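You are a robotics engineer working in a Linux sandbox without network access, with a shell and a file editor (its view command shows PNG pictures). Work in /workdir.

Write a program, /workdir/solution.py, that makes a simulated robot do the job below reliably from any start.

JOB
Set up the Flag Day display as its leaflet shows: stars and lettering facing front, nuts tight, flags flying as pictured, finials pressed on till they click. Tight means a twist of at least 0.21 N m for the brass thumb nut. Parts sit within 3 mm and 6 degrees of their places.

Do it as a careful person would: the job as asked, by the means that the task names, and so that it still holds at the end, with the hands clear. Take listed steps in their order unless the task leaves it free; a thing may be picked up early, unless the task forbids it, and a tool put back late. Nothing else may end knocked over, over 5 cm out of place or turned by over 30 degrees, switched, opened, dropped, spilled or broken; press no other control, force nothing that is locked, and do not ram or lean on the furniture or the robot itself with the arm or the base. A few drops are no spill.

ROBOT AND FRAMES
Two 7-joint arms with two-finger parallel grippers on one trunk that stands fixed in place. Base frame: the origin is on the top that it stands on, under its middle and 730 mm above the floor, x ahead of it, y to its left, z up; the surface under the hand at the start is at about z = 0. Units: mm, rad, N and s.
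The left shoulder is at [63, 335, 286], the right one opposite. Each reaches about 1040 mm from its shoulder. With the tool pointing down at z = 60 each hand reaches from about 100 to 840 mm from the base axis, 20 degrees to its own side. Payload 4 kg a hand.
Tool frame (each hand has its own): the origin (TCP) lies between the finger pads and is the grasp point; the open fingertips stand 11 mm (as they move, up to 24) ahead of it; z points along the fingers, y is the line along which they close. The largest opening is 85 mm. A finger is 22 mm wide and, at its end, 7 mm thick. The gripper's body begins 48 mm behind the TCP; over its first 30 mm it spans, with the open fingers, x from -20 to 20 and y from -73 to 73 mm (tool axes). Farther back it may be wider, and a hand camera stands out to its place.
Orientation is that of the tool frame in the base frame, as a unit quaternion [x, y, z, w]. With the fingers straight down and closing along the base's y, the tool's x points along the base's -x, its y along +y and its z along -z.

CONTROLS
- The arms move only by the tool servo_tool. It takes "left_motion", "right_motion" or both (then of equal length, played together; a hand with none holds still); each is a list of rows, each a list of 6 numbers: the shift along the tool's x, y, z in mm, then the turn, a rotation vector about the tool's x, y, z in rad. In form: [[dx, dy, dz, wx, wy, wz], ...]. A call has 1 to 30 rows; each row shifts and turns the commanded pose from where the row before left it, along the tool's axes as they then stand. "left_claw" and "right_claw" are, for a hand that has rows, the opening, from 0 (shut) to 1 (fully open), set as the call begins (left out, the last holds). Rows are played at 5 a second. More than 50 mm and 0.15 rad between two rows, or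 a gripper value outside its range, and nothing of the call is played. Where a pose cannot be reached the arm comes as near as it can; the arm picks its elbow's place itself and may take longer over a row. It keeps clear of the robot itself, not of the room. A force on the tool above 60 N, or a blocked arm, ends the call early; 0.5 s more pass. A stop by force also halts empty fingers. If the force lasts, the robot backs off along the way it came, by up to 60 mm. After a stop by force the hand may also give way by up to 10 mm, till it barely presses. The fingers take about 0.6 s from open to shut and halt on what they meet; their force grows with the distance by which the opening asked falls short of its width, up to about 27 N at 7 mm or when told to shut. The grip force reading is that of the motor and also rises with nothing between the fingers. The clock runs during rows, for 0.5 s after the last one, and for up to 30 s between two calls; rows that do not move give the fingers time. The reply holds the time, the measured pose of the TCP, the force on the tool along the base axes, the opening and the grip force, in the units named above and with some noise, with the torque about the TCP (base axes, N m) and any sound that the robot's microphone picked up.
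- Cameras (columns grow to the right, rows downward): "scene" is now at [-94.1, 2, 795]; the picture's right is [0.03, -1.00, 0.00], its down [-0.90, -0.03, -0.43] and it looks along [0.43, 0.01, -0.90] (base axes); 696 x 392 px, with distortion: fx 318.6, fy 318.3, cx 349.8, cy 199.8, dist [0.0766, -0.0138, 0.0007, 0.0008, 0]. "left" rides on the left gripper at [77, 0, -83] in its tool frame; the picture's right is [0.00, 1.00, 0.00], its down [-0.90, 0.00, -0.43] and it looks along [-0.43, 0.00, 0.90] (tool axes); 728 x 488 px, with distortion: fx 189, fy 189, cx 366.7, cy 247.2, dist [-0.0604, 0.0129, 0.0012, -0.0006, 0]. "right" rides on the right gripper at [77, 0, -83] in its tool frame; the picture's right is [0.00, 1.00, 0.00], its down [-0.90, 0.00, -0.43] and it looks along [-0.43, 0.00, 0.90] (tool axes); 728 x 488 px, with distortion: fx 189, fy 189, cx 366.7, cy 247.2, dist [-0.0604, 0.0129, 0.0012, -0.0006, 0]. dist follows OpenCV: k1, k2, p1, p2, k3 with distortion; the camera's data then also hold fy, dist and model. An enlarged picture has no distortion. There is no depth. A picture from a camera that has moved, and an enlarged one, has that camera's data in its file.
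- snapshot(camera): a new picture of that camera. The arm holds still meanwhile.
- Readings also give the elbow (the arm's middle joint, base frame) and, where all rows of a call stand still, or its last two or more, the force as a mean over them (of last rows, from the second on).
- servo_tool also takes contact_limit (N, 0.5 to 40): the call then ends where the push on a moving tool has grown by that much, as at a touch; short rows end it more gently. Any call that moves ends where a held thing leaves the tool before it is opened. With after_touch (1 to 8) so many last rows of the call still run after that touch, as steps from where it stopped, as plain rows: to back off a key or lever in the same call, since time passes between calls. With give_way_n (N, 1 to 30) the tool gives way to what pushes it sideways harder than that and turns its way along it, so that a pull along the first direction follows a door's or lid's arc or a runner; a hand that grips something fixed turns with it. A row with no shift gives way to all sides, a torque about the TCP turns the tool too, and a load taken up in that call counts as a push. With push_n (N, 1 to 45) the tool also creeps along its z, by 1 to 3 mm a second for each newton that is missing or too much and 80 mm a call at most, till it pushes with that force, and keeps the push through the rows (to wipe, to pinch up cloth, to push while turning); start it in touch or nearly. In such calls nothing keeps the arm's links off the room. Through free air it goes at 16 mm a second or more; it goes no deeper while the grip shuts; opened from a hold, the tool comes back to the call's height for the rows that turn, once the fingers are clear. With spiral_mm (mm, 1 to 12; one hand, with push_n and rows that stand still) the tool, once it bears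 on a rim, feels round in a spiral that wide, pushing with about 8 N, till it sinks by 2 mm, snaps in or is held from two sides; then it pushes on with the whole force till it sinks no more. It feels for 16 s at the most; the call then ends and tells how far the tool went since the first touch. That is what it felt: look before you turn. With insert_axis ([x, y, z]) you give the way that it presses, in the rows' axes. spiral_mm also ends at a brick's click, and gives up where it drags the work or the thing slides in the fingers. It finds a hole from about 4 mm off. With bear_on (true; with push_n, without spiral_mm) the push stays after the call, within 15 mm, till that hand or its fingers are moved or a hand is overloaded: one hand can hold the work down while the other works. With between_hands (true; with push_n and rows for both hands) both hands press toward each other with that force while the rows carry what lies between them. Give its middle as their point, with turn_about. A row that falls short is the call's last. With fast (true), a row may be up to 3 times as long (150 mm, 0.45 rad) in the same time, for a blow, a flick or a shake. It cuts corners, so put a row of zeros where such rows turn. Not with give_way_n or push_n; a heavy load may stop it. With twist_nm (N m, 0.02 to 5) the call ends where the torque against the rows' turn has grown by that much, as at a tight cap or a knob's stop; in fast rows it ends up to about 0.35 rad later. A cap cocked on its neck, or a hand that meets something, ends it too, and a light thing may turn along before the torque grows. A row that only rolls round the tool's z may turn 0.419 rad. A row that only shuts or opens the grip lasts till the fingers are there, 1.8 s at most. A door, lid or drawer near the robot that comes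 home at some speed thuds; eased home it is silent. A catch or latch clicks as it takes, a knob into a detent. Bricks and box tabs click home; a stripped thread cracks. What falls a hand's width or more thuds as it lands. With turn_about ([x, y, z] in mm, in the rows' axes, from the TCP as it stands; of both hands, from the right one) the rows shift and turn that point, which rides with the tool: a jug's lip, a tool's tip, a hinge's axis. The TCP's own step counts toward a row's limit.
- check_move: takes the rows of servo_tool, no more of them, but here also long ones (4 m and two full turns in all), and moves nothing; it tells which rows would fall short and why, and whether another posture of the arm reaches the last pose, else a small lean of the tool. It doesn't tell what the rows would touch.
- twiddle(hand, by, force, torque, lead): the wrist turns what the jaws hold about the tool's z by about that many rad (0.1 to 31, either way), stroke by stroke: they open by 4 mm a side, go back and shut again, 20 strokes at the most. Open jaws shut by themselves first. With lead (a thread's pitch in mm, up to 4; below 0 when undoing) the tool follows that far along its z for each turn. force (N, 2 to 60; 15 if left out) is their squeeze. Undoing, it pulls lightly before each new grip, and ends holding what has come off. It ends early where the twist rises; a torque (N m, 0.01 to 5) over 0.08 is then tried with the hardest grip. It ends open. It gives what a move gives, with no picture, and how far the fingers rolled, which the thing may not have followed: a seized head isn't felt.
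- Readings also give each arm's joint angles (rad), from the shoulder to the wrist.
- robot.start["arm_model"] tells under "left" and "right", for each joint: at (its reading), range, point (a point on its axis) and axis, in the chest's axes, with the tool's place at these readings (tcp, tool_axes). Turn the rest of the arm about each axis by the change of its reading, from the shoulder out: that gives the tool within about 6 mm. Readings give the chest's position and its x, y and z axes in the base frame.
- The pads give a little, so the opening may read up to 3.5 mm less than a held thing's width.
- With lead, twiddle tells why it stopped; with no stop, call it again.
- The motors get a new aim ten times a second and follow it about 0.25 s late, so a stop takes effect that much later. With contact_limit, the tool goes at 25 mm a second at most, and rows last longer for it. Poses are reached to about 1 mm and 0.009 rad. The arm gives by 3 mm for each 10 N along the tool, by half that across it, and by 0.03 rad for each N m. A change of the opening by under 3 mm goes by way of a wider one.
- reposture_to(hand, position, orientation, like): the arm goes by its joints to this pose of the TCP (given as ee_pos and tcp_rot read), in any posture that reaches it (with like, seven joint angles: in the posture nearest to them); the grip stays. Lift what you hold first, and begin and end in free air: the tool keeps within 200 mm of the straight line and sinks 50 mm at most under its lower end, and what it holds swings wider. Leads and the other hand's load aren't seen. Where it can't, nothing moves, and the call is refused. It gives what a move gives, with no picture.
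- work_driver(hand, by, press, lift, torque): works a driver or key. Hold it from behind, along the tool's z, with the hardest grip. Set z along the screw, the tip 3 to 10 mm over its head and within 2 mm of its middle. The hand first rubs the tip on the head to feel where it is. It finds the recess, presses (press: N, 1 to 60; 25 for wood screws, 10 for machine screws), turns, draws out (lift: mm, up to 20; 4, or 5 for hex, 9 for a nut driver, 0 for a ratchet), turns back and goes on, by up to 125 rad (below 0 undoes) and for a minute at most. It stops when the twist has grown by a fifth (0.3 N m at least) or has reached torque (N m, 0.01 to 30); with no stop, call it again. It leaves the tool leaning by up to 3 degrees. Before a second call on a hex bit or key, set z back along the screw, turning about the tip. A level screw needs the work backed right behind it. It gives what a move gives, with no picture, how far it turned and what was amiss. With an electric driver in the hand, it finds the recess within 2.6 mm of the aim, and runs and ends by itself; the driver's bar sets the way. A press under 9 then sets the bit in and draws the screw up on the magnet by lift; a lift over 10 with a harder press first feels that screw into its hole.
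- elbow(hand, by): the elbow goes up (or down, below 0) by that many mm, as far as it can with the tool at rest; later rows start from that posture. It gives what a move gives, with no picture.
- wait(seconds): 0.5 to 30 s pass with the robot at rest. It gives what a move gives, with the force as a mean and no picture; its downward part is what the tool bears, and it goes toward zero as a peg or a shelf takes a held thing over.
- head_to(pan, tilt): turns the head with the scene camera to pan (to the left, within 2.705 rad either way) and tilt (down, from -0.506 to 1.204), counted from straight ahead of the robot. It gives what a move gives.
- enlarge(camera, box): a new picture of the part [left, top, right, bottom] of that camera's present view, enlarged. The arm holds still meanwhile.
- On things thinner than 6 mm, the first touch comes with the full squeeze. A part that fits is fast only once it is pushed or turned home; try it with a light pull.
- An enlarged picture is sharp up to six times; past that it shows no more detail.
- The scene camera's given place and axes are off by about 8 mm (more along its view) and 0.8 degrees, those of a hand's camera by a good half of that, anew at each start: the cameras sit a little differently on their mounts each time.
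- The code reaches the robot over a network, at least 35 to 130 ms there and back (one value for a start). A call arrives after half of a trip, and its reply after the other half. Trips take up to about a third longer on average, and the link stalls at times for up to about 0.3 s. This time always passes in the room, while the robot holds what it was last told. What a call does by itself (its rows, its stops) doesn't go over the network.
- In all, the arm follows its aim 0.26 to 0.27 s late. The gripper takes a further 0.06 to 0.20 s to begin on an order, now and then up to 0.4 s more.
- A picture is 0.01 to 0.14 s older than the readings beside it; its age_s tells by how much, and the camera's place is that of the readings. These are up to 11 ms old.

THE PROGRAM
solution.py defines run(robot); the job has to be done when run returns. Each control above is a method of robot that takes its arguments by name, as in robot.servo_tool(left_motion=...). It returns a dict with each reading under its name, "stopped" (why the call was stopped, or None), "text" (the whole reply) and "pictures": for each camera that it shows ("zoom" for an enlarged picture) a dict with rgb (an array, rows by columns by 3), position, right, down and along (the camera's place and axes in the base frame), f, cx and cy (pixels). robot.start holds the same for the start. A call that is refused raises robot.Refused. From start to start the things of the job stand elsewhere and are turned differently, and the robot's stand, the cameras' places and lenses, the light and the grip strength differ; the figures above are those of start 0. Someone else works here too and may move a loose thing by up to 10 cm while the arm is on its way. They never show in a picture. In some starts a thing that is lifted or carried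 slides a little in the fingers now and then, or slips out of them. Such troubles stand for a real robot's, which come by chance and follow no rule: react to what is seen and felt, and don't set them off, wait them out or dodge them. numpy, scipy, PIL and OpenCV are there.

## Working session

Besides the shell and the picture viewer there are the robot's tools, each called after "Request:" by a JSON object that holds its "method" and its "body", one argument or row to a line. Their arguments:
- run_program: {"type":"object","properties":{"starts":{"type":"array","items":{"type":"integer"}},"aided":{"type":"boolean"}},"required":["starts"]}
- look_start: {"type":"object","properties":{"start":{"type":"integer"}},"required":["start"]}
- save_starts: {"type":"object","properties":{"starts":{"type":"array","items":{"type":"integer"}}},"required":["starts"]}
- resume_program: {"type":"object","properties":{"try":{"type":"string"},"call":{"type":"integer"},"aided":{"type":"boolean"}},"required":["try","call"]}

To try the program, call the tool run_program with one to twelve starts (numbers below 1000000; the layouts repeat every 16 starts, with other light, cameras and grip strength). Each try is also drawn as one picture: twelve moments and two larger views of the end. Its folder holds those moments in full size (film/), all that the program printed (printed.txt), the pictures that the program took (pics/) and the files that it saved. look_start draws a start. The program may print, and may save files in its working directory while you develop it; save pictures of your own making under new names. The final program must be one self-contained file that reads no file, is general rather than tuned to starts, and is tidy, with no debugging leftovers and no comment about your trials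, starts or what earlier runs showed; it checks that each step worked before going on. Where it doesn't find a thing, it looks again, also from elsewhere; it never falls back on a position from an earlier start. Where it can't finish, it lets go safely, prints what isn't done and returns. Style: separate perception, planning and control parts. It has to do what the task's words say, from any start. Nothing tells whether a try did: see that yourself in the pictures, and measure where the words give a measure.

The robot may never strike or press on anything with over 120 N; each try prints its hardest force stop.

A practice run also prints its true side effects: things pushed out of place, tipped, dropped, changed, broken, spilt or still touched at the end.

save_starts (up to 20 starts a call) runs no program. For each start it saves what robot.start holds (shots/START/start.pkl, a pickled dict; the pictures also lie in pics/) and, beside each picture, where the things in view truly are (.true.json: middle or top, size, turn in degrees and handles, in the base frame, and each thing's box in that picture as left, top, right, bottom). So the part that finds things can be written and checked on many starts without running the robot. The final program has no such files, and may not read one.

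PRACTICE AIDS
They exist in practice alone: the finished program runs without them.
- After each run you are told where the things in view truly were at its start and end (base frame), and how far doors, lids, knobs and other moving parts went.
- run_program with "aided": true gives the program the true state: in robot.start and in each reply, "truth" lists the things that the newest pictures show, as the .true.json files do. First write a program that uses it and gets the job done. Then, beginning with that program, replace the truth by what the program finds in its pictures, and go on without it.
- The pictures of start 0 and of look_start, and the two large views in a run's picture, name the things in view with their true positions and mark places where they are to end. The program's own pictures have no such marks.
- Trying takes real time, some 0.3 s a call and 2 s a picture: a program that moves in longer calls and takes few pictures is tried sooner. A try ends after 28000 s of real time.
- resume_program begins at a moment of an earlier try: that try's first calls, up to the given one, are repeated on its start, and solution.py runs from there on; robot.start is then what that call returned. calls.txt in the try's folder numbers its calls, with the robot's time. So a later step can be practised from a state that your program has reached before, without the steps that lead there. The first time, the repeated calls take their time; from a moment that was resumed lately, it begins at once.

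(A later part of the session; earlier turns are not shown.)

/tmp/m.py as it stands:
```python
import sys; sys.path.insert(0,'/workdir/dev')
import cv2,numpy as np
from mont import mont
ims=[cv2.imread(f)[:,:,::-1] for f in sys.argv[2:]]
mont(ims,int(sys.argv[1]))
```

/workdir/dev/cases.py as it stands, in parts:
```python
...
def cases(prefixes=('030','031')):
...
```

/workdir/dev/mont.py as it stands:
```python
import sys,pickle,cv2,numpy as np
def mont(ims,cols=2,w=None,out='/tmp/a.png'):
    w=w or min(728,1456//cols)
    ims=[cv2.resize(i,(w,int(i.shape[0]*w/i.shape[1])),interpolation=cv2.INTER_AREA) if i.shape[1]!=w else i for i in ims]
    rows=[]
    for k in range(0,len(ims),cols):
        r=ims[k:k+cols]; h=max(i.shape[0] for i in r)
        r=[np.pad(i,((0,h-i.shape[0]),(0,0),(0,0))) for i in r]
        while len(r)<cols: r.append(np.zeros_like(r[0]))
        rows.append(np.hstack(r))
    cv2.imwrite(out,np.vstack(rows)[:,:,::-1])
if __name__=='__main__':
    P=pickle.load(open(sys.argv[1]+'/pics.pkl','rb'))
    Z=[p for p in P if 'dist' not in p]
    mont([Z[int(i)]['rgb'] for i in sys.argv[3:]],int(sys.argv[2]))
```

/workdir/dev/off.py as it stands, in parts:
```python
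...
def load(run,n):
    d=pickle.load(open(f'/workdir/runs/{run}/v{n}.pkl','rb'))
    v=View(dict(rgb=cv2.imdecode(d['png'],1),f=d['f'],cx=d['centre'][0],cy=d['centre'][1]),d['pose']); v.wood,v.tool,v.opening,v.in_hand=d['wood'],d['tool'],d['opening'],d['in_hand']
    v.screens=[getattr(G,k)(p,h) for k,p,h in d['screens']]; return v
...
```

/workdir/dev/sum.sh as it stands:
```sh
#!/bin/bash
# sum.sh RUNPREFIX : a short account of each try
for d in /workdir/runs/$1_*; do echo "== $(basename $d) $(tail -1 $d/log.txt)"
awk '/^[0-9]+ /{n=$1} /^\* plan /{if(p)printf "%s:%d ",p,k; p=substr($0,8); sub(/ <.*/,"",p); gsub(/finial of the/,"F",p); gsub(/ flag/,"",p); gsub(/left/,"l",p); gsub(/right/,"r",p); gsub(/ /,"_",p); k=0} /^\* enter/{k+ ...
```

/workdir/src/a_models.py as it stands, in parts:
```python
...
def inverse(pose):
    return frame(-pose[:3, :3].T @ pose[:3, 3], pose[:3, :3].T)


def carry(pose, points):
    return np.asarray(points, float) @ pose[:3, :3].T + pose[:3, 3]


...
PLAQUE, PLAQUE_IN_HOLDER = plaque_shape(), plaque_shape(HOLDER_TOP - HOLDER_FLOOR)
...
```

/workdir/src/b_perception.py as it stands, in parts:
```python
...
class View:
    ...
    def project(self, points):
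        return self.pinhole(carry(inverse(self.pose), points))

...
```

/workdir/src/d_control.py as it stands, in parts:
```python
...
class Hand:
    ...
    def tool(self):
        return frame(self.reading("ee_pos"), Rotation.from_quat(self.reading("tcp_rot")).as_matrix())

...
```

```bash
cd /workdir; dev/sum.sh 035
```

```text
== 035_start101 END real 1335 s
plinth_r_0.36:1 arch_r_0.07:1 l_nut_r_0.07:1 r_nut_r_0.09:1 
 !196[plaque_r_1.04] * sb: the plaque does not settle in its slot 
 !212[plaque_r_1.04] REFUSED 
 !223[plaque_r_1.04] * sb: the plaque does not settle in its slot 
 !236[plaque_r_1.04] * SETBACK the plaque cannot be seated plaque_r_1.04:5 
 !253[plaque_r_1.04] * sb: the right arm did not get across: stopped (right hand): the held thing left the tool; 
 !253[plaque_r_1.04] * SETBACK the right arm did not get across: stopped (right hand): the held thing left the tool; the commanded  plaque_r_1.04:0 
 !258[plaque_r_1.04] * SETBACK the part for the plaque is not where it was plaque_r_1.04:0 plaque_r_1.03:0 plaque_l_1.56:0 
 !355[plaque_l_1.29] * STOPPED the part for the plaque is not where it was plaque_l_1.29:0
== 035_start102 END real 2299 s
plinth_r_0.34:1 
 !71[arch_l_0.78] * sb: the left arm was stopped: stopped in row 4 (left hand): the held thing left the tool; 
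 !71[arch_l_0.78] * SETBACK the left arm was stopped: stopped in row 4 (left hand): the held thing left the tool; the commanded  arch_l_0.78:0 
 !77[arch_l_0.28] * SETBACK the part for the arch is not where it was arch_l_0.28:0 arch_l_0.27:0 arch_l_0.27:1 r_nut_l_0.07:1 l_nut_r_0.32:1 
 !243[plaque_r_1.18] * sb: the plaque does not settle in its slot plaque_r_1.18:2 white_r_0.06:1 l_blue_r_0.20:1 r_blue_l_0.55:1 r_red_l_0.75:1 
 !346[l_red_l_1.43] * SETBACK the fingers missed the part for the left red flag l_red_l_1.43:0 l_red_l_1.43:0 l_red_l_1.43:0 
 !390[l_red_l_1.43] REFUSED l_red_l_1.43:1 F_l_red_l_0.92:2 F_r_red_l_0.84:7 F_r_blue_l_0.06:1 F_l_blue_r_0.86:1 t9.50 t-0.50 t-4.00 t4.50 t1.50 t-0.50 t-0.50 t-0.50 t0.50 t2.00 F_white_r_0.03:1
== 035_start103 END real 2747 s
plinth_r_0.43:1 
 !55[arch_r_0.17] * sb: the right arm did not get across: stopped (right hand): the held thing left the tool; 
 !55[arch_r_0.17] * SETBACK the right arm did not get across: stopped (right hand): the held thing left the tool; the commanded  arch_r_0.17:0 
 !86[arch_r_0.17] * MISPLACED <-0.59 0.24 5.67 | 0.51 2.65 0.01> 
 !86[arch_r_0.17] * SETBACK the arch sits askew arch_r_0.17:1 
 !101[standing_arch_r_0.15] * SETBACK the part for the arch had to be moved first standing_arch_r_0.15:0 arch_r_0.13:1 l_nut_r_0.12:1 
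 !181[r_nut_r_0.15] * sb: the right arm was stopped: stopped in row 1 (right hand): the held thing left the too 
 !181[r_nut_r_0.15] * SETBACK the right arm was stopped: stopped in row 1 (right hand): the held thing left the tool; the commande r_nut_r_0.15:0 r_nut_r_0.15:1 
 !255[plaque_r_1.06] * sb: the plaque does not settle in its slot 
 !272[plaque_r_1.06] REFUSED 
 !283[plaque_r_1.06] * sb: the plaque does not settle in its slot plaque_r_1.06:5 white_r_0.12:1 r_blue_r_0.31:1 l_blue_r_0.13:1 r_red_r_0.34:1 l_red_r_0.25:1 F_r_red_r_0.53:1 
 !464[F_r_blue_r_0.31] * sb: the finial of the right blue flag does not go in 
 !558[F_r_blue_r_0.31] * SETBACK the finial of the right blue flag cannot be seated F_r_blue_r_0.31:28 F_r_blue_r_0.26:2 F_white_r_0.28:1 
 !633[F_l_red_l_0.53] * SETBACK the foot is not clear in the pictures F_l_red_l_0.53:0 F_l_red_l_0.03:0 F_l_red_l_0.03:0 F_l_red_l_0.03:0 F_l_red_l_0.03:0 F_l_red_l_0.03:0
== 035_start104 END real 1208 s
plinth_r_0.36:1 
 !55[arch_r_0.15] * sb: the right arm was stopped: stopped in row 3 (right hand): the held thing left the too 
 !55[arch_r_0.15] * SETBACK the right arm was stopped: stopped in row 3 (right hand): the held thing left the tool; the commande arch_r_0.15:0 arch_r_0.15:1 l_nut_r_0.09:1 r_nut_r_0.10:1 
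 !208[plaque_r_1.04] * sb: the plaque does not settle in its slot 
 !224[plaque_r_1.04] REFUSED 
 !235[plaque_r_1.04] * sb: the plaque does not settle in its slot 
 !248[plaque_r_1.04] * SETBACK the plaque cannot be seated plaque_r_1.04:5 plaque_r_1.04:1 
 !299[white_r_0.07] * sb: the white flag does not come home 
 !333[white_r_0.07] * SETBACK the white flag cannot be seated white_r_0.07:5 
 !345[white_r_0.07] * SETBACK the part for the white flag is not where it was 
 !352[white_r_0.07] * STOPPED no part for the white flag is to be found white_r_0.07:0
== 035_start105 END real 2820 s
plinth_r_0.37:1 
 !54[arch_r_0.10] * SETBACK the part for the arch is not where it was arch_r_0.10:0 arch_r_0.20:1 l_nut_r_0.11:1 r_nut_r_0.19:1 
 !206[plaque_r_1.06] * sb: the plaque does not settle in its slot plaque_r_1.06:2 white_r_0.07:1 r_blue_r_0.75:1 
 !265[l_blue_r_0.16] REFUSED l_blue_r_0.16:1 r_red_r_1.21:1 l_red_r_0.63:1 F_l_red_r_0.56:1 F_r_red_r_0.20:1 
 !388[F_l_blue_r_0.15] 388 servo {claw: 0.25} 2r0 r t904 p[377.0 55.6 239.0] F[0.3 -0.1 0.1] w20.8 g0  heard=thud thud 
 !393[F_l_blue_r_0.15] * sb: the finial of the left blue flag does not click 
 !393[F_l_blue_r_0.15] * SETBACK the finial of the left blue flag does not click F_l_blue_r_0.15:3 
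 !406[F_l_blue_r_1.73] * SETBACK the fingers missed the part for the finial of the left blue flag F_l_blue_r_1.73:0 
 !443[F_l_blue_r_1.72] 443 servo {claw: 0.25} 2r0 r t1040 p[349.3 52.0 223.3] F[0.2 0.7 -0.3] w21.2 g0  heard=thud 
 !448[F_l_blue_r_1.72] * sb: the finial of the left blue flag does not click 
 !448[F_l_blue_r_1.72] * SETBACK the finial of the left blue flag does not click F_l_blue_r_1.72:5 F_r_blue_r_0.04:1 F_white_r_0.05:1 
 !522[F_l_blue_l_1.25] * SETBACK the part for the finial of the left blue flag is not where it was F_l_blue_l_1.25:0 
 !569[F_l_blue_l_0.92] * sb: the finial of the left blue flag does not go in 
 !675[F_l_blue_l_0.92] * SETBACK the finial of the left blue flag cannot be seated F_l_blue_l_0.92:28 F_l_blue_l_0.92:0 F_l_blue_l_1.65:8 F_l_blue_r_1.01:0 F_l_blue_r_0.08:1
== 035_start106 END real 2648 s

 !28[plinth_r_0.36] * SETBACK the part for the plinth is not where it was plinth_r_0.36:0 plinth_r_0.36:1 arch_r_0.05:1 l_nut_r_0.07:2 r_nut_r_0.08:1 
 !197[plaque_r_1.04] * sb: the plaque does not settle in its slot 
 !213[plaque_r_1.04] REFUSED 
 !224[plaque_r_1.04] * sb: the plaque does not settle in its slot 
 !237[plaque_r_1.04] * SETBACK the plaque cannot be seated plaque_r_1.04:5 plaque_r_1.03:1 white_r_0.07:1 r_blue_r_0.76:1 l_blue_r_0.15:1 r_red_r_0.97:1 l_red_r_0.63:1 
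 !390[F_l_red_r_0.56] REFUSED 
 !411[F_l_red_r_0.56] * sb: the finial of the left red flag does not go in 
 !423[F_l_red_r_0.56] REFUSED 
 !444[F_l_red_r_0.56] * sb: the finial of the left red flag does not go in 
 !450[F_l_red_r_0.56] REFUSED 
 !481[F_l_red_r_0.56] * sb: the finial of the left red flag does not go in 
 !493[F_l_red_r_0.56] REFUSED F_l_red_r_0.56:22 F_r_red_r_0.12:1 
 !549[F_l_blue_r_0.18] 549 servo {claw: 0.25} 2r0 r t1270 p[365.5 62.8 239.0] F[0.2 0.1 -0.8] w21.1 g0  heard=thud F_l_blue_r_0.18:1 F_l_blue_r_1.32:8 F_r_blue_r_0.07:1 t1.50 t2.49 t-5.50 t4.50 t4.50 t1.50 t0.49 t-0.50 t-0.00 t1.50 F_white_r_0.13:1
== 035_start107 END real 2102 s
plinth_r_0.35:1 
 !79[arch_r_0.14] * MISPLACED <-0.09 -0.47 6.51 | -0.03 2.66 -0.00> 
 !79[arch_r_0.14] * SETBACK the arch sits askew arch_r_0.14:1 
 !94[standing_arch_r_0.03] * SETBACK the part for the arch had to be moved first standing_arch_r_0.03:0 arch_r_0.03:1 l_nut_r_0.18:3 r_nut_r_0.09:1 plaque_r_1.04:1 white_r_0.13:1 r_blue_r_0.30:1 l_blue_r_0.12:1 l_red_r_0.37:1 
 !349[r_red_l_1.41] REFUSED r_red_l_1.41:2 F_r_red_l_0.39:1 
 !414[F_l_blue_l_0.24] 414 servo {claw: 0.25} 2r0 l t968 p[304.0 -140.0 240.0] F[-0.1 -0.2 0.0] w21.5 g0  heard=thud 
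 !419[F_l_blue_l_0.24] * sb: the finial of the left blue flag does not click 
 !419[F_l_blue_l_0.24] * SETBACK the finial of the left blue flag does not click F_l_blue_l_0.24:1 F_l_blue_l_0.16:1 F_r_blue_l_0.34:1 
 !541[F_white_l_0.02] * STOPPED no part for the finial of the left red flag is to be found F_white_l_0.02:1
== 035_start108 END real 2459 s

 !61[plinth_r_0.52] * sb: the plinth does not come home plinth_r_0.52:4 arch_r_0.09:1 l_nut_r_0.09:1 r_nut_r_0.11:1 
 !252[plaque_r_1.05] * sb: the plaque does not settle in its slot 
 !268[plaque_r_1.05] REFUSED plaque_r_1.05:3 white_r_0.07:2 r_blue_r_0.79:1 l_blue_r_0.14:1 r_red_r_0.67:1 l_red_r_0.63:1 F_r_red_r_0.12:1 F_l_blue_r_0.19:1 F_r_blue_r_0.10:1 F_white_r_0.02:1 
 !503[F_l_red_r_0.55] * sb: the finial of the left red flag does not go in 
 !516[F_l_red_r_0.55] REFUSED 
 !537[F_l_red_r_0.55] * sb: the finial of the left red flag does not go in 
 !545[F_l_red_r_0.55] REFUSED 
 !578[F_l_red_r_0.55] * sb: the finial of the left red flag does not go in 
 !591[F_l_red_r_0.55] REFUSED t-1.50 t-1.01 t-4.00 t1.50 t2.50 t-1.00 t-0.50 t-0.50 t2.00 t0.50 F_l_red_r_0.55:25
== 035_start109 END real 2113 s
plinth_r_0.40:1 arch_r_0.09:1 l_nut_r_0.08:1 r_nut_r_0.33:1 plaque_r_1.03:1 white_r_0.09:1 r_blue_r_0.60:1 l_blue_r_0.13:1 r_red_r_0.73:1 l_red_r_0.28:1 F_r_red_r_0.65:1 F_l_blue_r_0.56:1 
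 !357[F_r_blue_r_0.71] REFUSED F_r_blue_r_0.71:1 F_l_red_l_0.52:2 t-0.50 t1.51 t-4.96 t2.50 t1.00 t-0.50 t2.50 t-8.00 t-6.00 t1.00 t-1.00 t3.00 t0.50 t0.50 t1.50 F_white_l_0.13:1
== 035_start110 END real 1520 s
plinth_r_0.36:1 arch_r_0.11:1 l_nut_r_0.08:1 r_nut_r_0.47:1 
 !199[plaque_r_1.04] * sb: the plaque does not settle in its slot plaque_r_1.04:2 white_r_0.07:1 r_blue_r_0.86:1 l_blue_r_0.18:2 l_red_r_0.50:1 r_red_l_1.41:1 
 !336[F_l_red_l_0.40] * SETBACK the part for the finial of the left red flag is not where it was F_l_red_l_0.40:0 F_l_red_l_0.40:0 F_l_red_l_0.40:0 F_l_red_l_0.41:0 F_l_red_l_0.40:0 
 !388[F_l_red_l_0.40] * STOPPED the part for the finial of the left red flag is not where it was F_l_red_l_0.40:0
== 035_start111 END real 1003 s

 !28[plinth_r_0.36] * SETBACK the part for the plinth is not where it was plinth_r_0.36:0 plinth_r_0.42:1 arch_l_0.87:1 l_nut_l_0.07:1 r_nut_l_0.11:1 
 !215[plaque_l_1.04] * MISPLACED <1.15 0.23 4.55 | 0.41 3.16 0.01> 
 !215[plaque_l_1.04] * SETBACK the plaque sits askew plaque_l_1.04:1 
 !221[standing_plaque_l_0.92] * SETBACK the part for the plaque is not where it was 
 !246[standing_plaque_l_0.92] * SETBACK the part for the plaque cannot be got at 
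 !277[standing_plaque_l_0.92] * STOPPED the part for the plaque cannot be got at standing_plaque_l_0.92:0
== 035_start112 END real 2476 s

 !55[plinth_r_0.35] * sb: the plinth does not come home plinth_r_0.35:5 arch_r_0.06:1 l_nut_r_0.14:1 r_nut_r_0.13:1 
 !251[plaque_r_1.04] * sb: the plaque does not settle in its slot 
 !267[plaque_r_1.04] REFUSED 
 !278[plaque_r_1.04] * sb: the plaque does not settle in its slot 
 !291[plaque_r_1.04] * SETBACK the plaque cannot be seated plaque_r_1.04:5 
 !317[plaque_r_1.04] * sb: the plaque does not settle in its slot 
 !339[plaque_r_1.04] REFUSED 
 !350[plaque_r_1.04] * sb: the plaque does not settle in its slot 
 !363[plaque_r_1.04] * SETBACK the plaque cannot be seated plaque_r_1.04:7 plaque_r_1.04:1 white_r_0.08:1 
 !425[r_blue_r_0.65] REFUSED r_blue_r_0.65:1 l_blue_r_0.19:1 r_red_r_1.14:1 l_red_r_0.71:1 F_r_red_r_0.60:1 F_l_blue_r_0.15:1 F_l_red_r_0.52:5 F_r_blue_r_0.01:1 t3.00 t-0.00 t-2.00 t3.00 t3.00 t2.00 t0.00 t-0.50 t0.50 t-0.50 F_white_r_0.08:1
```

```bash
cd /workdir/runs; grep -h "drawn" 035_*/log.txt | awk '{print $3,$4,$5,$8}' | paste - - | head -50; sed -n '/^186 /,/^200 /p' 035_start101/log.txt | cut -c1-220
```

```text
<-3.33 0.27 10.46 -6.35	<-2.90 0.19 4.83 -1.31
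<-3.08 -0.09 10.88 -6.37	<-3.56 -0.10 5.15 -1.67
<-3.61 0.26 10.47 -6.24	<-3.96 0.15 4.70 -1.53
<-4.10 -0.01 9.56 -5.97	<-4.34 0.13 6.90 -2.88
<-2.50 -0.20 10.01 -6.11	<-3.13 -0.15 4.42 -1.19
<-2.42 -0.85 11.05 -5.64	<-2.91 -0.51 3.02 0.23
<-3.20 0.40 11.13 -6.24	<-3.24 0.33 4.10 -0.59
<3.72 0.80 10.96 -6.21	<-2.47 0.47 8.02 -3.46
<-1.73 0.70 11.52 -6.24	<-2.10 -0.08 4.20 -0.61
<-1.18 -0.28 12.24 -6.31	<-0.73 -0.33 2.83 -0.28
<-3.76 -0.09 11.43 -6.48	<-3.96 -0.08 4.55 -0.84
<-4.77 0.40 12.52 -6.18	<-4.83 0.16 4.09 -0.03
<-4.24 -0.47 9.92 -6.27	<-4.34 -0.41 7.57 -3.75
<-2.46 -0.45 9.89 -5.87	<-4.30 -0.04 5.28 -1.00
<0.48 0.51 10.39 -5.89	<-0.03 0.13 0.77 0.18
<-2.58 -0.01 10.16 -6.20	<-2.83 0.38 4.43 -1.92
<-2.07 0.01 9.49 -5.66	<-2.55 -0.03 3.78 -0.48
<-2.86 0.39 10.31 -6.20	<-3.20 0.20 4.63 -1.18
<-3.59 0.15 12.91 -6.20	<-3.34 0.16 4.37 -0.08
<-3.74 0.43 11.38 -6.18	<-3.87 0.68 5.74 -1.65
<-3.55 0.21 11.09 -6.32	<-4.17 0.43 4.29 -0.86
<-0.32 0.07 10.19 -5.90	<-0.89 0.26 0.81 -0.08
<-1.59 -0.15 10.79 6.24	<-0.91 -0.49 1.82 -0.12
<-2.47 -0.08 8.77 -6.27	<-2.50 0.40 6.97 -4.37
<-2.29 -0.12 8.93 -5.64	<-2.68 -0.58 4.83 -1.67
<-2.76 -0.17 9.55 -6.05	<-3.13 -0.23 3.69 -0.95
<-2.32 0.08 10.06 -6.08	<-2.66 -0.19 3.77 -0.64
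<-2.56 -0.07 10.67 -6.02	<-2.78 -0.06 4.90 -1.01
<-2.25 -0.33 11.78 -4.90	<-2.35 -0.47 3.38 0.61
<-0.53 -0.35 9.41 6.04	<-0.18 0.28 1.18 0.12
<-3.39 -0.39 10.59 -6.15	<-3.50 0.23 4.67 -1.23
<-3.24 -0.03 10.23 -5.90	<-3.58 -0.11 4.18 -0.57
<-3.51 -0.20 11.03 -6.19	<-3.50 0.12 4.30 -0.80
<-3.48 -0.12 10.80 -6.15	<-3.41 0.07 4.10 -0.44
<-3.80 -0.22 10.22 -6.05	<-3.97 0.13 5.02 -1.44
<-5.06 0.06 12.96 -6.20	<-4.73 0.22 4.93 0.13
<5.16 0.35 9.68 -6.06	<-3.80 -0.11 9.50 -5.45
<-5.11 0.07 10.24 -5.86	<-5.09 0.10 7.22 -2.70
<0.46 0.11 9.39 -6.05	<-0.25 0.00 2.26 -0.50
186 servo  3r[-14.65 -1.21 -26.56] r t421 p[462.9 26.3 130.3] F[-0.6 0.4 -0.2] w5.7 g40 
187 repos  r t423 p[322.3 -2.8 233.3] F[-0.2 0.1 0.7] w5.7 g40 dq0.00 
188 servo  6r[70.0 0.0 121.24] r t425 p[323.1 -3.4 93.5] F[0.3 -0.1 -0.1] w5.7 g40 
189 enlar {'right' 'box': [272 213 443 327]}
* in hand <-1.34 0.31 2.51 | -0.22 1.41 0.07> fit[sup 0.85/0.76 n 89 v [-0.3   0.15 -0.49] mr [-1.4 -3.4  2.6] sd [0.35 0.06 0.34]] @o020
190 enlar {'right' 'box': [259 64 602 294]}
* base [-0.35, -0.34, 0.0] fit[sup 0.97/0.91 n 158 v [-0.28 -0.34  0.  ] mr [ 0.   0.  -1.9] sd [0.02 0.06 0.  ]] @o021
# checkpoint 190
191 servo {lim: 4.0} 6r[12.48 -0.72 16.88] r t428 p[322.1 -1.5 72.9] F[0.0 0.7 -0.1] w5.7 g41 
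192 servo {lim: 3.0} 16r[4.95 -0.04 8.11] r t431 p[322.2 -2.3 63.2] F[0.3 0.6 -0.3] w5.7 g40 
* enter [0.0, 0.0] <-0.21 0.28 5.94 | -0.14 -0.10 0.11>
193 servo {lim: 4.0} 2r[-0.1 0.14 0.69] r t432 p[322.0 -3.4 63.0] F[-0.4 -0.1 -0.3] w5.7 g40 
194 servo {lim: 2.5} 15r[8.36 -0.01 -6.4] r t436 p[323.7 6.1 62.3] F[-0.4 -0.5 -0.4] w5.7 g40  row 15 (right) TOUCH
* drawn <-3.33 0.27 10.46 | -0.03 -6.35 0.04>
195 servo {lim: 4.0} 9r[-2.69 -0.01 6.49] r t439 p[322.8 1.3 61.3] F[0.4 0.0 0.5] w5.7 g41  row 8 (right) TOUCH
196 servo {lim: 2.5} 4r[1.37 -0.0 -0.88] r t440 p[322.8 1.5 61.3] F[0.4 0.3 -0.4] w5.7 g40  row 2 (right) TOUCH
* drawn <-2.90 0.19 4.83 | -0.03 -1.31 0.10>
* setback while seating: the plaque does not settle in its slot
197 servo {lim: 10.0} 7r[-14.67 0.11 -22.86] r t442 p[322.6 1.6 86.9] F[0.0 -1.2 -0.6] w5.7 g40 
198 servo  2r[-5.41 0.26 -0.13] r t443 p[322.1 -2.6 89.6] F[-0.4 0.1 0.1] w5.7 g40 
199 enlar {'right' 'box': [273 215 443 329]}
* in hand <-0.17 -0.11 0.04 | -0.29 0.06 -0.16> fit[sup 0.86/0.71 n 90 v [-0.13  0.02 -0.31] mr [-0.6 -3.  -0.4] sd [0.36 0.07 0.33]] @o022
200 enlar {'right' 'box': [263 63 607 294]}
```

```bash
cd /workdir/runs; for d in 032_* 035_*; do echo "== $d"; awk '/^\* plan /{p=($3=="plaque"); if(p)print} p&&/^\* (in hand|drawn|enter|inspect)/{print substr($0,1,150)}' $d/log.txt | head -6 | sed 's/fit\[//; s/mr.*//' ; done
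```

```text
== 032_start10
* plan plaque right 1.05 <-50.17 0.00 55.08 | 180.00 30.00 180.00>
* in hand <3.12 -0.13 0.14 | 0.02 -0.18 -0.43> sup 0.82/0.71 n 132 v [2.99 0.17 0.01] 
* enter [0.0, 0.0] <-1.03 -0.34 6.39 | 0.01 -0.07 -0.10>
* drawn <1.93 0.12 10.94 | 0.08 -6.18 -0.01>
* drawn <1.54 -0.04 2.26 | 0.22 -0.51 -0.14>
* inspect plaque <316.42 -27.07 5.80 | 0.00 0.00 -89.25> sup 0.99/0.99 n 145 v [-1.24  0.37  1.11] 
== 032_start12
* plan plaque right 1.05 <-50.17 0.00 55.08 | 180.00 30.00 180.00>
* in hand <4.24 -0.17 -7.93 | 0.82 8.10 -0.70> sup 0.78/0.25 n 107 v [-0.21 -0.24  0.95] 
* in hand <0.12 -0.14 -0.45 | -0.16 0.50 -0.12> sup 0.78/0.00 n 122 v [0.5  0.08 0.01] 
* enter [0.0, 0.0] <0.31 0.09 5.69 | -0.03 0.21 -0.03>
* drawn <4.25 0.04 10.43 | 0.03 -6.23 -0.01>
* drawn <4.15 0.44 2.45 | 0.25 -0.23 0.05>
== 032_start8
* plan plaque right 1.03 <-50.17 0.00 55.08 | 180.00 30.00 180.00>
* in hand <2.24 -0.53 0.16 | -0.11 -0.20 -0.22> sup 0.78/0.71 n 124 v [ 2.1  -0.29  0.01] 
* enter [0.0, 0.0] <-0.75 0.07 5.42 | -0.06 0.21 -0.03>
* drawn <1.75 0.04 9.85 | -0.14 -5.87 -0.05>
* drawn <1.03 0.17 0.81 | 0.15 -0.04 0.05>
* inspect plaque <297.78 -42.06 5.80 | 0.00 0.00 -91.93> sup 0.99/0.99 n 145 v [-1.27  0.07  0.52] 
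== 032_start9
* plan plaque right 1.05 <-50.17 0.00 55.08 | 180.00 30.00 180.00>
* in hand <2.89 0.97 -0.16 | 0.69 0.22 0.16> sup 0.82/0.67 n 90 v [3.05 0.37 0.  ] 
* enter [0.0, 0.0] <0.33 -0.01 5.22 | -0.16 0.19 0.27>
* drawn <1.35 0.24 9.47 | -0.16 -5.94 0.19>
* drawn <0.63 -0.08 0.88 | 0.03 -0.04 -0.12>
* inspect plaque <324.75 -31.19 5.80 | 0.00 0.00 -91.20> sup 0.98/0.97 n 94 v [-2.63  0.01  1.91] 
== 035_start101
* plan plaque right 1.04 <-50.17 0.00 55.08 | 180.00 30.00 180.00>
* in hand <-1.34 0.31 2.51 | -0.22 1.41 0.07> sup 0.85/0.76 n 89 v [-0.3   0.15 -0.49] 
* enter [0.0, 0.0] <-0.21 0.28 5.94 | -0.14 -0.10 0.11>
* drawn <-3.33 0.27 10.46 | -0.03 -6.35 0.04>
* drawn <-2.90 0.19 4.83 | -0.03 -1.31 0.10>
* in hand <-0.17 -0.11 0.04 | -0.29 0.06 -0.16> sup 0.86/0.71 n 90 v [-0.13  0.02 -0.31] 
== 035_start102
* plan plaque right 1.18 <-50.17 0.00 55.08 | 180.00 30.00 180.00>
* in hand <-0.73 0.23 2.41 | -0.42 1.10 -0.28> sup 0.85/0.73 n 116 v [0.07 0.03 0.01] 
* enter [0.0, 0.0] <-0.02 0.01 6.24 | -0.02 -0.03 0.10>
* drawn <-2.50 -0.20 10.01 | 0.04 -6.11 0.12>
* drawn <-3.13 -0.15 4.42 | 0.01 -1.19 0.09>
* in hand <-0.22 -0.13 0.10 | -0.20 0.06 -0.09> sup 0.92/0.71 n 128 v [-0.18  0.01 -0.26] 
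== 035_start103
* plan plaque right 1.06 <-50.17 0.00 55.08 | 180.00 30.00 180.00>
* in hand <-1.35 0.26 2.09 | 0.31 1.49 0.05> sup 0.82/0.78 n 131 v [-0.26  0.05 -0.44] 
* enter [0.0, 0.0] <-0.15 0.48 5.17 | -0.13 -0.06 0.04>
* drawn <-3.20 0.40 11.13 | -0.09 -6.24 -0.04>
* drawn <-3.24 0.33 4.10 | -0.25 -0.59 0.05>
* in hand <-0.15 -0.10 0.07 | -0.32 -0.01 -0.22> sup 0.80/0.71 n 129 v [-0.15  0.02 -0.33] 
== 035_start104
* plan plaque right 1.04 <-50.17 0.00 55.08 | 180.00 30.00 180.00>
* in hand <-3.65 -0.04 0.17 | 0.21 4.49 -0.08> sup 0.82/0.71 n 127 v [-0.29 -0.05 -0.33] 
* enter [0.0, 0.0] <0.59 0.11 6.46 | 0.08 -0.22 -0.06>
* drawn <-3.76 -0.09 11.43 | 0.04 -6.48 -0.16>
* drawn <-3.96 -0.08 4.55 | 0.19 -0.84 0.08>
* in hand <-0.08 -0.06 0.14 | -0.07 0.12 -0.07> sup 0.78/0.71 n 125 v [ 0.    0.01 -0.17] 
== 035_start105
* plan plaque right 1.06 <-50.17 0.00 55.08 | 180.00 30.00 180.00>
* in hand <-0.89 -0.35 2.21 | -0.17 1.00 -0.08> sup 0.81/0.77 n 129 v [-0.15 -0.01 -0.28] 
* enter [0.0, 0.0] <-0.05 -0.22 5.63 | -0.11 0.06 -0.20>
* drawn <-2.58 -0.01 10.16 | -0.13 -6.20 -0.30>
* drawn <-2.83 0.38 4.43 | -0.26 -1.92 -0.06>
* in hand <-0.19 -0.01 0.08 | 0.06 0.03 0.04> sup 0.81/0.71 n 131 v [-0.17 -0.01 -0.3 ] 
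== 035_start106
* plan plaque right 1.04 <-50.17 0.00 55.08 | 180.00 30.00 180.00>
* in hand <-1.64 0.25 2.28 | 0.33 1.77 0.12> sup 0.80/0.69 n 127 v [-0.33 -0.08 -0.46] 
* enter [0.0, 0.0] <-0.63 0.12 5.03 | 0.16 0.23 0.01>
* drawn <-2.86 0.39 10.31 | 0.08 -6.20 -0.01>
* drawn <-3.20 0.20 4.63 | 0.18 -1.18 0.08>
* in hand <0.01 -0.06 0.22 | -0.10 0.34 -0.08> sup 0.79/0.65 n 126 v [ 0.24 -0.    0.07] 
== 035_start107
* plan plaque right 1.04 <50.17 -0.00 55.08 | 180.00 30.00 -0.00>
* in hand <-0.05 -0.00 0.09 | 0.50 0.31 -0.06> sup 0.87/0.71 n 93 v [-0.17  0.02 -0.14] 
* enter [0.0, 0.0] <-0.06 0.20 6.39 | 0.08 0.24 0.08>
* drawn <-1.59 -0.15 10.79 | -0.11 6.24 -0.04>
* drawn <-0.91 -0.49 1.82 | -0.07 -0.12 0.04>
* inspect plaque <356.97 -54.52 5.80 | 0.00 0.00 91.21> sup 1.00/1.00 n 93 v [-0.01 -0.57  0.32] 
== 035_start108
* plan plaque right 1.05 <-50.17 0.00 55.08 | 180.00 30.00 180.00>
* in hand <-0.88 -0.36 2.28 | -0.30 1.23 -0.25> sup 0.84/0.71 n 135 v [ 0.01  0.02 -0.05] 
* enter [0.0, 0.0] <0.04 -0.43 5.62 | 0.00 0.09 -0.21>
* drawn <-2.47 -0.08 8.77 | 0.17 -6.27 -0.18>
* drawn <-2.50 0.40 6.97 | 0.03 -4.37 -0.06>
* in hand <-0.22 -0.08 0.14 | 0.08 0.09 0.09> sup 0.77/0.71 n 125 v [-0.16 -0.   -0.19] 
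== 035_start109
* plan plaque right 1.03 <-50.17 0.00 55.08 | 180.00 30.00 180.00>
* in hand <-0.88 -0.08 1.86 | -0.69 1.21 0.02> sup 0.74/0.61 n 104 v [-0.02  0.12 -0.07] 
* enter [0.0, 0.0] <-0.43 0.20 5.10 | 0.15 0.20 0.03>
* drawn <-2.32 0.08 10.06 | 0.10 -6.08 0.01>
* drawn <-2.66 -0.19 3.77 | -0.04 -0.64 -0.01>
* inspect plaque <304.77 -226.60 5.80 | 0.00 0.00 -100.29> sup 0.96/0.94 n 92 v [-2.8   0.02  2.36] 
== 035_start110
* plan plaque right 1.04 <-50.17 0.00 55.08 | 180.00 30.00 180.00>
* in hand <-1.26 -0.45 2.18 | -0.62 1.33 -0.39> sup 0.86/0.85 n 136 v [-0.29  0.02 -0.47] 
* enter [0.0, 0.0] <-1.09 -0.20 6.02 | -0.02 0.21 -0.12>
* drawn <-2.56 -0.07 10.67 | 0.07 -6.02 -0.11>
* drawn <-2.78 -0.06 4.90 | -0.27 -1.01 0.10>
* in hand <-0.06 0.29 0.17 | 0.34 0.28 0.24> sup 0.84/0.78 n 134 v [ 0.12 -0.02 -0.03] 
== 035_start111
* plan plaque left 1.04 <50.17 -0.00 55.08 | 180.00 30.00 -0.00>
* in hand <0.28 -0.40 -0.24 | -0.58 -0.13 0.06> sup 0.75/0.66 n 123 v [-0.19 -0.01 -0.15] 
* enter [0.0, 0.0] <-0.16 -0.05 4.98 | -0.13 0.12 0.11>
* drawn <-0.53 -0.35 9.41 | -0.04 6.04 0.09>
* drawn <-0.18 0.28 1.18 | -0.10 0.12 0.14>
* inspect plaque <258.54 -33.69 5.80 | 0.00 0.00 -88.36> sup 0.93/0.92 n 142 v [1.15 0.23 4.55] 
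== 035_start112
* plan plaque right 1.04 <-50.17 0.00 55.08 | 180.00 30.00 180.00>
* in hand <-1.33 -0.21 2.24 | -0.75 1.47 0.09> sup 0.71/0.64 n 110 v [-0.25  0.08 -0.31] 
* enter [0.0, 0.0] <-0.13 0.40 5.62 | -0.16 0.05 0.22>
* drawn <-3.39 -0.39 10.59 | -0.29 -6.15 0.10>
* drawn <-3.50 0.23 4.67 | 0.13 -1.23 0.07>
* in hand <-0.26 0.28 0.13 | 0.25 0.07 -0.09> sup 0.73/0.71 n 117 v [-0.21 -0.02 -0.23] 
```

```bash
cd /workdir/runs; cat ../dev/t41.py; python3 /tmp/m.py 2 035_start101/o020.jpg 035_start101/o022.jpg 035_start104/o020.jpg 035_start109/o018.jpg; grep -h "in hand\|^\* plan" 035_start104/log.txt 035_start109/log.txt | grep -A1 "plan plaque" | cut -c1-200
```

```text
from cases import *
import sys
cs=[c for c in cases(('030','031','032','034')) if c.kind=='in hand' and c.step.shape is PLAQUE and c.k==0]
ims=[]; bad=0; tot=0
for c in cs:
    v=load(c.run,c.n); guess=v.tool@v.in_hand; pads=carry(v.tool,(fingertip(6)-8)*Z); ax=grip_axes(v,guess,pads)
    t=time.time(); f=locate_held(PLAQUE,v,guess,pads,2.0); t=time.time()-t
    d=lambda f:'%.2f/%.2f [%s] %.1f'%(f.support,f.weakest,' '.join('%.1f'%x for x in (inverse(guess)@f.pose)[:3,3]),rotation_vector(inverse(guess)@f.pose)[1]/DEG)
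    errs=[]
    for z,p in ((6,0),(-6,0),(0,0.1),(0,-0.1),(6,0.08),(6,-0.08),(-9,0.11),(-9,-0.11)):
        g=locate_held(PLAQUE,v,ax@nudge((0,0,z,0,p,0))@inverse(ax)@f.pose,pads,2.0)
        errs.append(np.linalg.norm(carry(g.pose,PLAQUE.points)-carry(f.pose,PLAQUE.points),axis=1).max())
    bad+=sum(e>4 for e in errs); tot+=len(errs)
    print(c.name[:9],d(f),'%.2fs'%t,np.round(errs).astype(int))
    ims.append(overlay(v,[(PLAQUE,f.pose)])[:,200:530])
print(bad,tot); mont(ims,9)
* plan plaque right 1.04 <-50.17 0.00 55.08 | 180.00 30.00 180.00>
* in hand <-3.65 -0.04 0.17 | 0.21 4.49 -0.08> fit[sup 0.82/0.71 n 127 v [-0.29 -0.05 -0.33] mr [ 0.2 -5.6 -2.3] sd [0.36 0.04 0.34]] @o021
--
* plan plaque right 1.04 <-50.17 0.00 55.08 | 180.00 30.00 180.00>
* in hand <4.23 -0.04 5.79 | 0.27 -6.36 -0.07> fit[sup 0.80/0.73 n 140 v [-0.11 -0.09  0.02] mr [ 2.9 -3.  -2.7] sd [0.33 0.04 0.35]] @o032
--
* plan plaque right 1.03 <-50.17 0.00 55.08 | 180.00 30.00 180.00>
* in hand <-0.88 -0.08 1.86 | -0.69 1.21 0.02> fit[sup 0.74/0.61 n 104 v [-0.02  0.12 -0.07] mr [-4.4  1.  -1.3] sd [0.37 0.05 0.33]] @o020
```

```bash
cd /workdir/dev; cat > t44.py <<'EOF'
from cases import *
cs=[c for c in cases(('035',)) if c.kind=='in hand' and c.step.shape is PLAQUE and c.k==0]
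ims=[]
for c in [cs[0],cs[2],cs[7],cs[8]]:
    v=load(c.run,c.n); g=v.tool@v.in_hand
    im=v.rgb.copy(); im2=im.copy()
    for p in v.project(carry(g,PLAQUE.points)): cv2.circle(im2,(int(p[0]),int(p[1])),2,(255,0,0),-1)
    ims+=[im[:,240:480],im2[:,240:480]]; print(c.name,v.size,v.f,carry(inverse(g),v.eye))
mont(ims,8)
EOF
python3 t44.py
```

```text
35/101:189 plaque [728 485] 787.3 [-158.36    4.82   95.77]
35/103:248 plaque [728 485] 787.9 [-160.19    2.15   87.94]
35/106:256 plaque [728 485] 753.2 [-153.85   -1.61   84.76]
35/107:237 plaque [728 485] 802.8 [162.1   -6.14  93.4 ]
```

View /tmp/a.png

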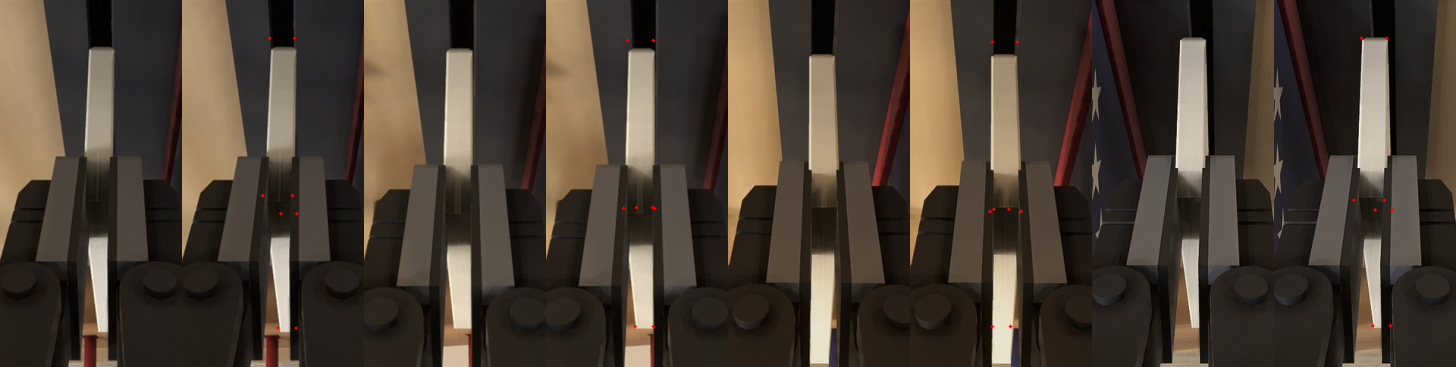

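```bash
cd /workdir/runs; ls 035_start101/film | head -20; sed -n '/^236 /,/^262 /p' 035_start101/log.txt | cut -c1-200
```

```text
00_0s.png
01_33s.png
02_63s.png
03_106s.png
04_150s.png
05_191s.png
06_275s.png
07_348s.png
08_483s.png
09_668s.png
10_746s.png
11_842s.png
236 servo {lim: 10.0} 7r[-15.18 0.2 -19.99] r t521 p[324.6 5.7 85.0] F[-1.1 0.7 0.0] w5.7 g40 
* SETBACK the plaque cannot be seated
237 servo  6r[-84.12 2.12 -112.78] r t524 p[324.5 5.7 225.4] F[-0.6 0.2 -0.3] w5.7 g40 
238 repos  r t526 p[465.2 25.0 131.2] F[0.5 0.1 -0.5] w5.7 g40 dq0.01 
239 servo  3r[16.84 -0.24 24.83] r t527 p[464.3 25.3 101.6] F[0.3 -0.9 0.2] w5.7 g41 
240 enlar {'right' 'box': [274 213 440 325]}
* in hand <0.01 -0.05 -0.04 | -0.53 -0.21 -0.27> fit[sup 0.92/0.86 n 110 v [-0.12  0.02 -0.19] mr [-0.9  0.4 -0.8] sd [0.38 0.05 0.31]] @o029
241 servo {lim: 4.0} 5r[9.26 -0.84 13.99] r t529 p[464.4 24.4 84.3] F[-0.1 -0.7 -0.2] w5.7 g40 
242 servo {lim: 3.0} 15r[5.3 -0.17 7.88] r t532 p[464.6 24.8 76.2] F[-0.1 -0.6 0.0] w5.7 g40 
* enter [0.0, 0.0] <-0.17 0.25 20.51 | 0.16 0.06 0.10>
243 servo {lim: 4.0} 20r[15.42 -0.35 22.77] r t535 p[464.7 25.4 64.8] F[0.0 0.2 -0.4] w5.7 g40  row 11 (right) TOUCH
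244 servo {claw: 0.13} 2r0 r t536 p[464.4 24.4 64.9] F[-0.3 0.1 -0.4] w10.8 g0 
245 servo  6r[-30.69 0.96 -45.63] r t538 p[465.0 24.6 119.6] F[-0.4 -0.2 1.0] w10.8 g0 
# checkpoint 245
* plan plaque right 1.04 <-50.17 0.00 55.08 | 180.00 30.00 180.00>
246 servo {claw: 0.21} 2r0 r t540 p[465.2 24.4 120.2] F[0.2 -0.6 -0.2] w18.1 g0 
247 servo  2r[3.55 0.93 3.23] r t541 p[465.6 25.7 115.3] F[-0.3 -0.5 -0.1] w18.1 g0 
248 enlar {'right' 'box': [276 169 440 279]}
* pick plaque <481.32 -21.39 5.00 | 0.00 0.00 -71.30> fit[sup 0.95/0.00 n 145 v [ 0.51 -0.14  0.  ] mr [0.  0.  0.1] sd [0.05 0.11 0.  ]] @o030
249 servo {lim: 6.0} 13r[27.24 0.43 47.78] r t545 p[465.7 25.6 60.0] F[-0.2 -0.2 -0.3] w18.1 g0 
250 servo {claw: 0.0} 3r0 r t546 p[465.7 25.6 60.0] F[-0.4 0.3 0.0] w6.1 g40 
251 servo  5r[-20.0 0.0 -34.64] r t548 p[466.1 26.0 100.3] F[0.0 1.1 -0.7] w6.1 g40 
252 servo  3r[-15.23 0.36 -26.11] r t550 p[465.8 26.1 129.8] F[0.5 0.0 0.2] w0.0 g34 
253 repos  r t550 p[465.5 25.7 129.3] F[0.3 0.0 0.3] w0.0 g33 dq0.44  stopped=stopped (right hand): the held thing left the tool; the commanded pose is now the measured one stopped (right hand)=the he
* setback while seating: the right arm did not get across: stopped (right hand): the held thing left the tool; the commanded pose is now the measured one
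* SETBACK the right arm did not get across: stopped (right hand): the held thing left the tool; the commanded pose is now the measured one
254 servo {claw: 0.13} 2r0 r t552 p[465.4 26.0 129.7] F[0.3 -0.2 0.5] w10.9 g0 
255 servo {lim: 10.0} 9r[-20.15 0.02 -34.55] r t554 p[466.1 26.1 169.4] F[-0.1 0.5 0.3] w10.9 g0 
# checkpoint 255
* plan plaque right 1.04 <-50.17 0.00 55.08 | 180.00 30.00 180.00>
256 servo {claw: 0.21} 2r0 r t556 p[466.0 26.1 169.1] F[0.3 0.3 0.0] w17.7 g0 
257 repos  r t557 p[465.6 26.1 114.9] F[0.0 0.4 0.4] w17.7 g0 dq0.01 
258 enlar {'right' 'box': [277 170 440 280]}
* pick plaque <481.83 -21.53 5.00 | 0.00 0.00 -71.29> fit[sup 0.52/0.00 n 85 v [-12.23  29.22   0.  ] mr [ 0.  0. 20.] sd [0.26 0.73 0.  ]] @o031
* SETBACK the part for the plaque is not where it was
259 servo {claw: 0.27} 2r0 r t559 p[465.4 26.2 115.1] F[-1.1 -0.3 1.0] w23.0 g0 
260 servo {lim: 10.0} 9r[-20.0 0.0 -34.64] r t561 p[465.9 26.1 154.9] F[-0.2 0.4 0.2] w23.0 g0 
# checkpoint 260
261 servo {claw: 1.0} 2r0 r t563 p[465.9 26.1 154.7] F[0.6 -0.6 -0.1] w85.3 g0 
262 repos  r t571 p[438.6 73.7 246.8] F[-0.4 -0.1 0.2] w85.3 g0 dq0.02 
```

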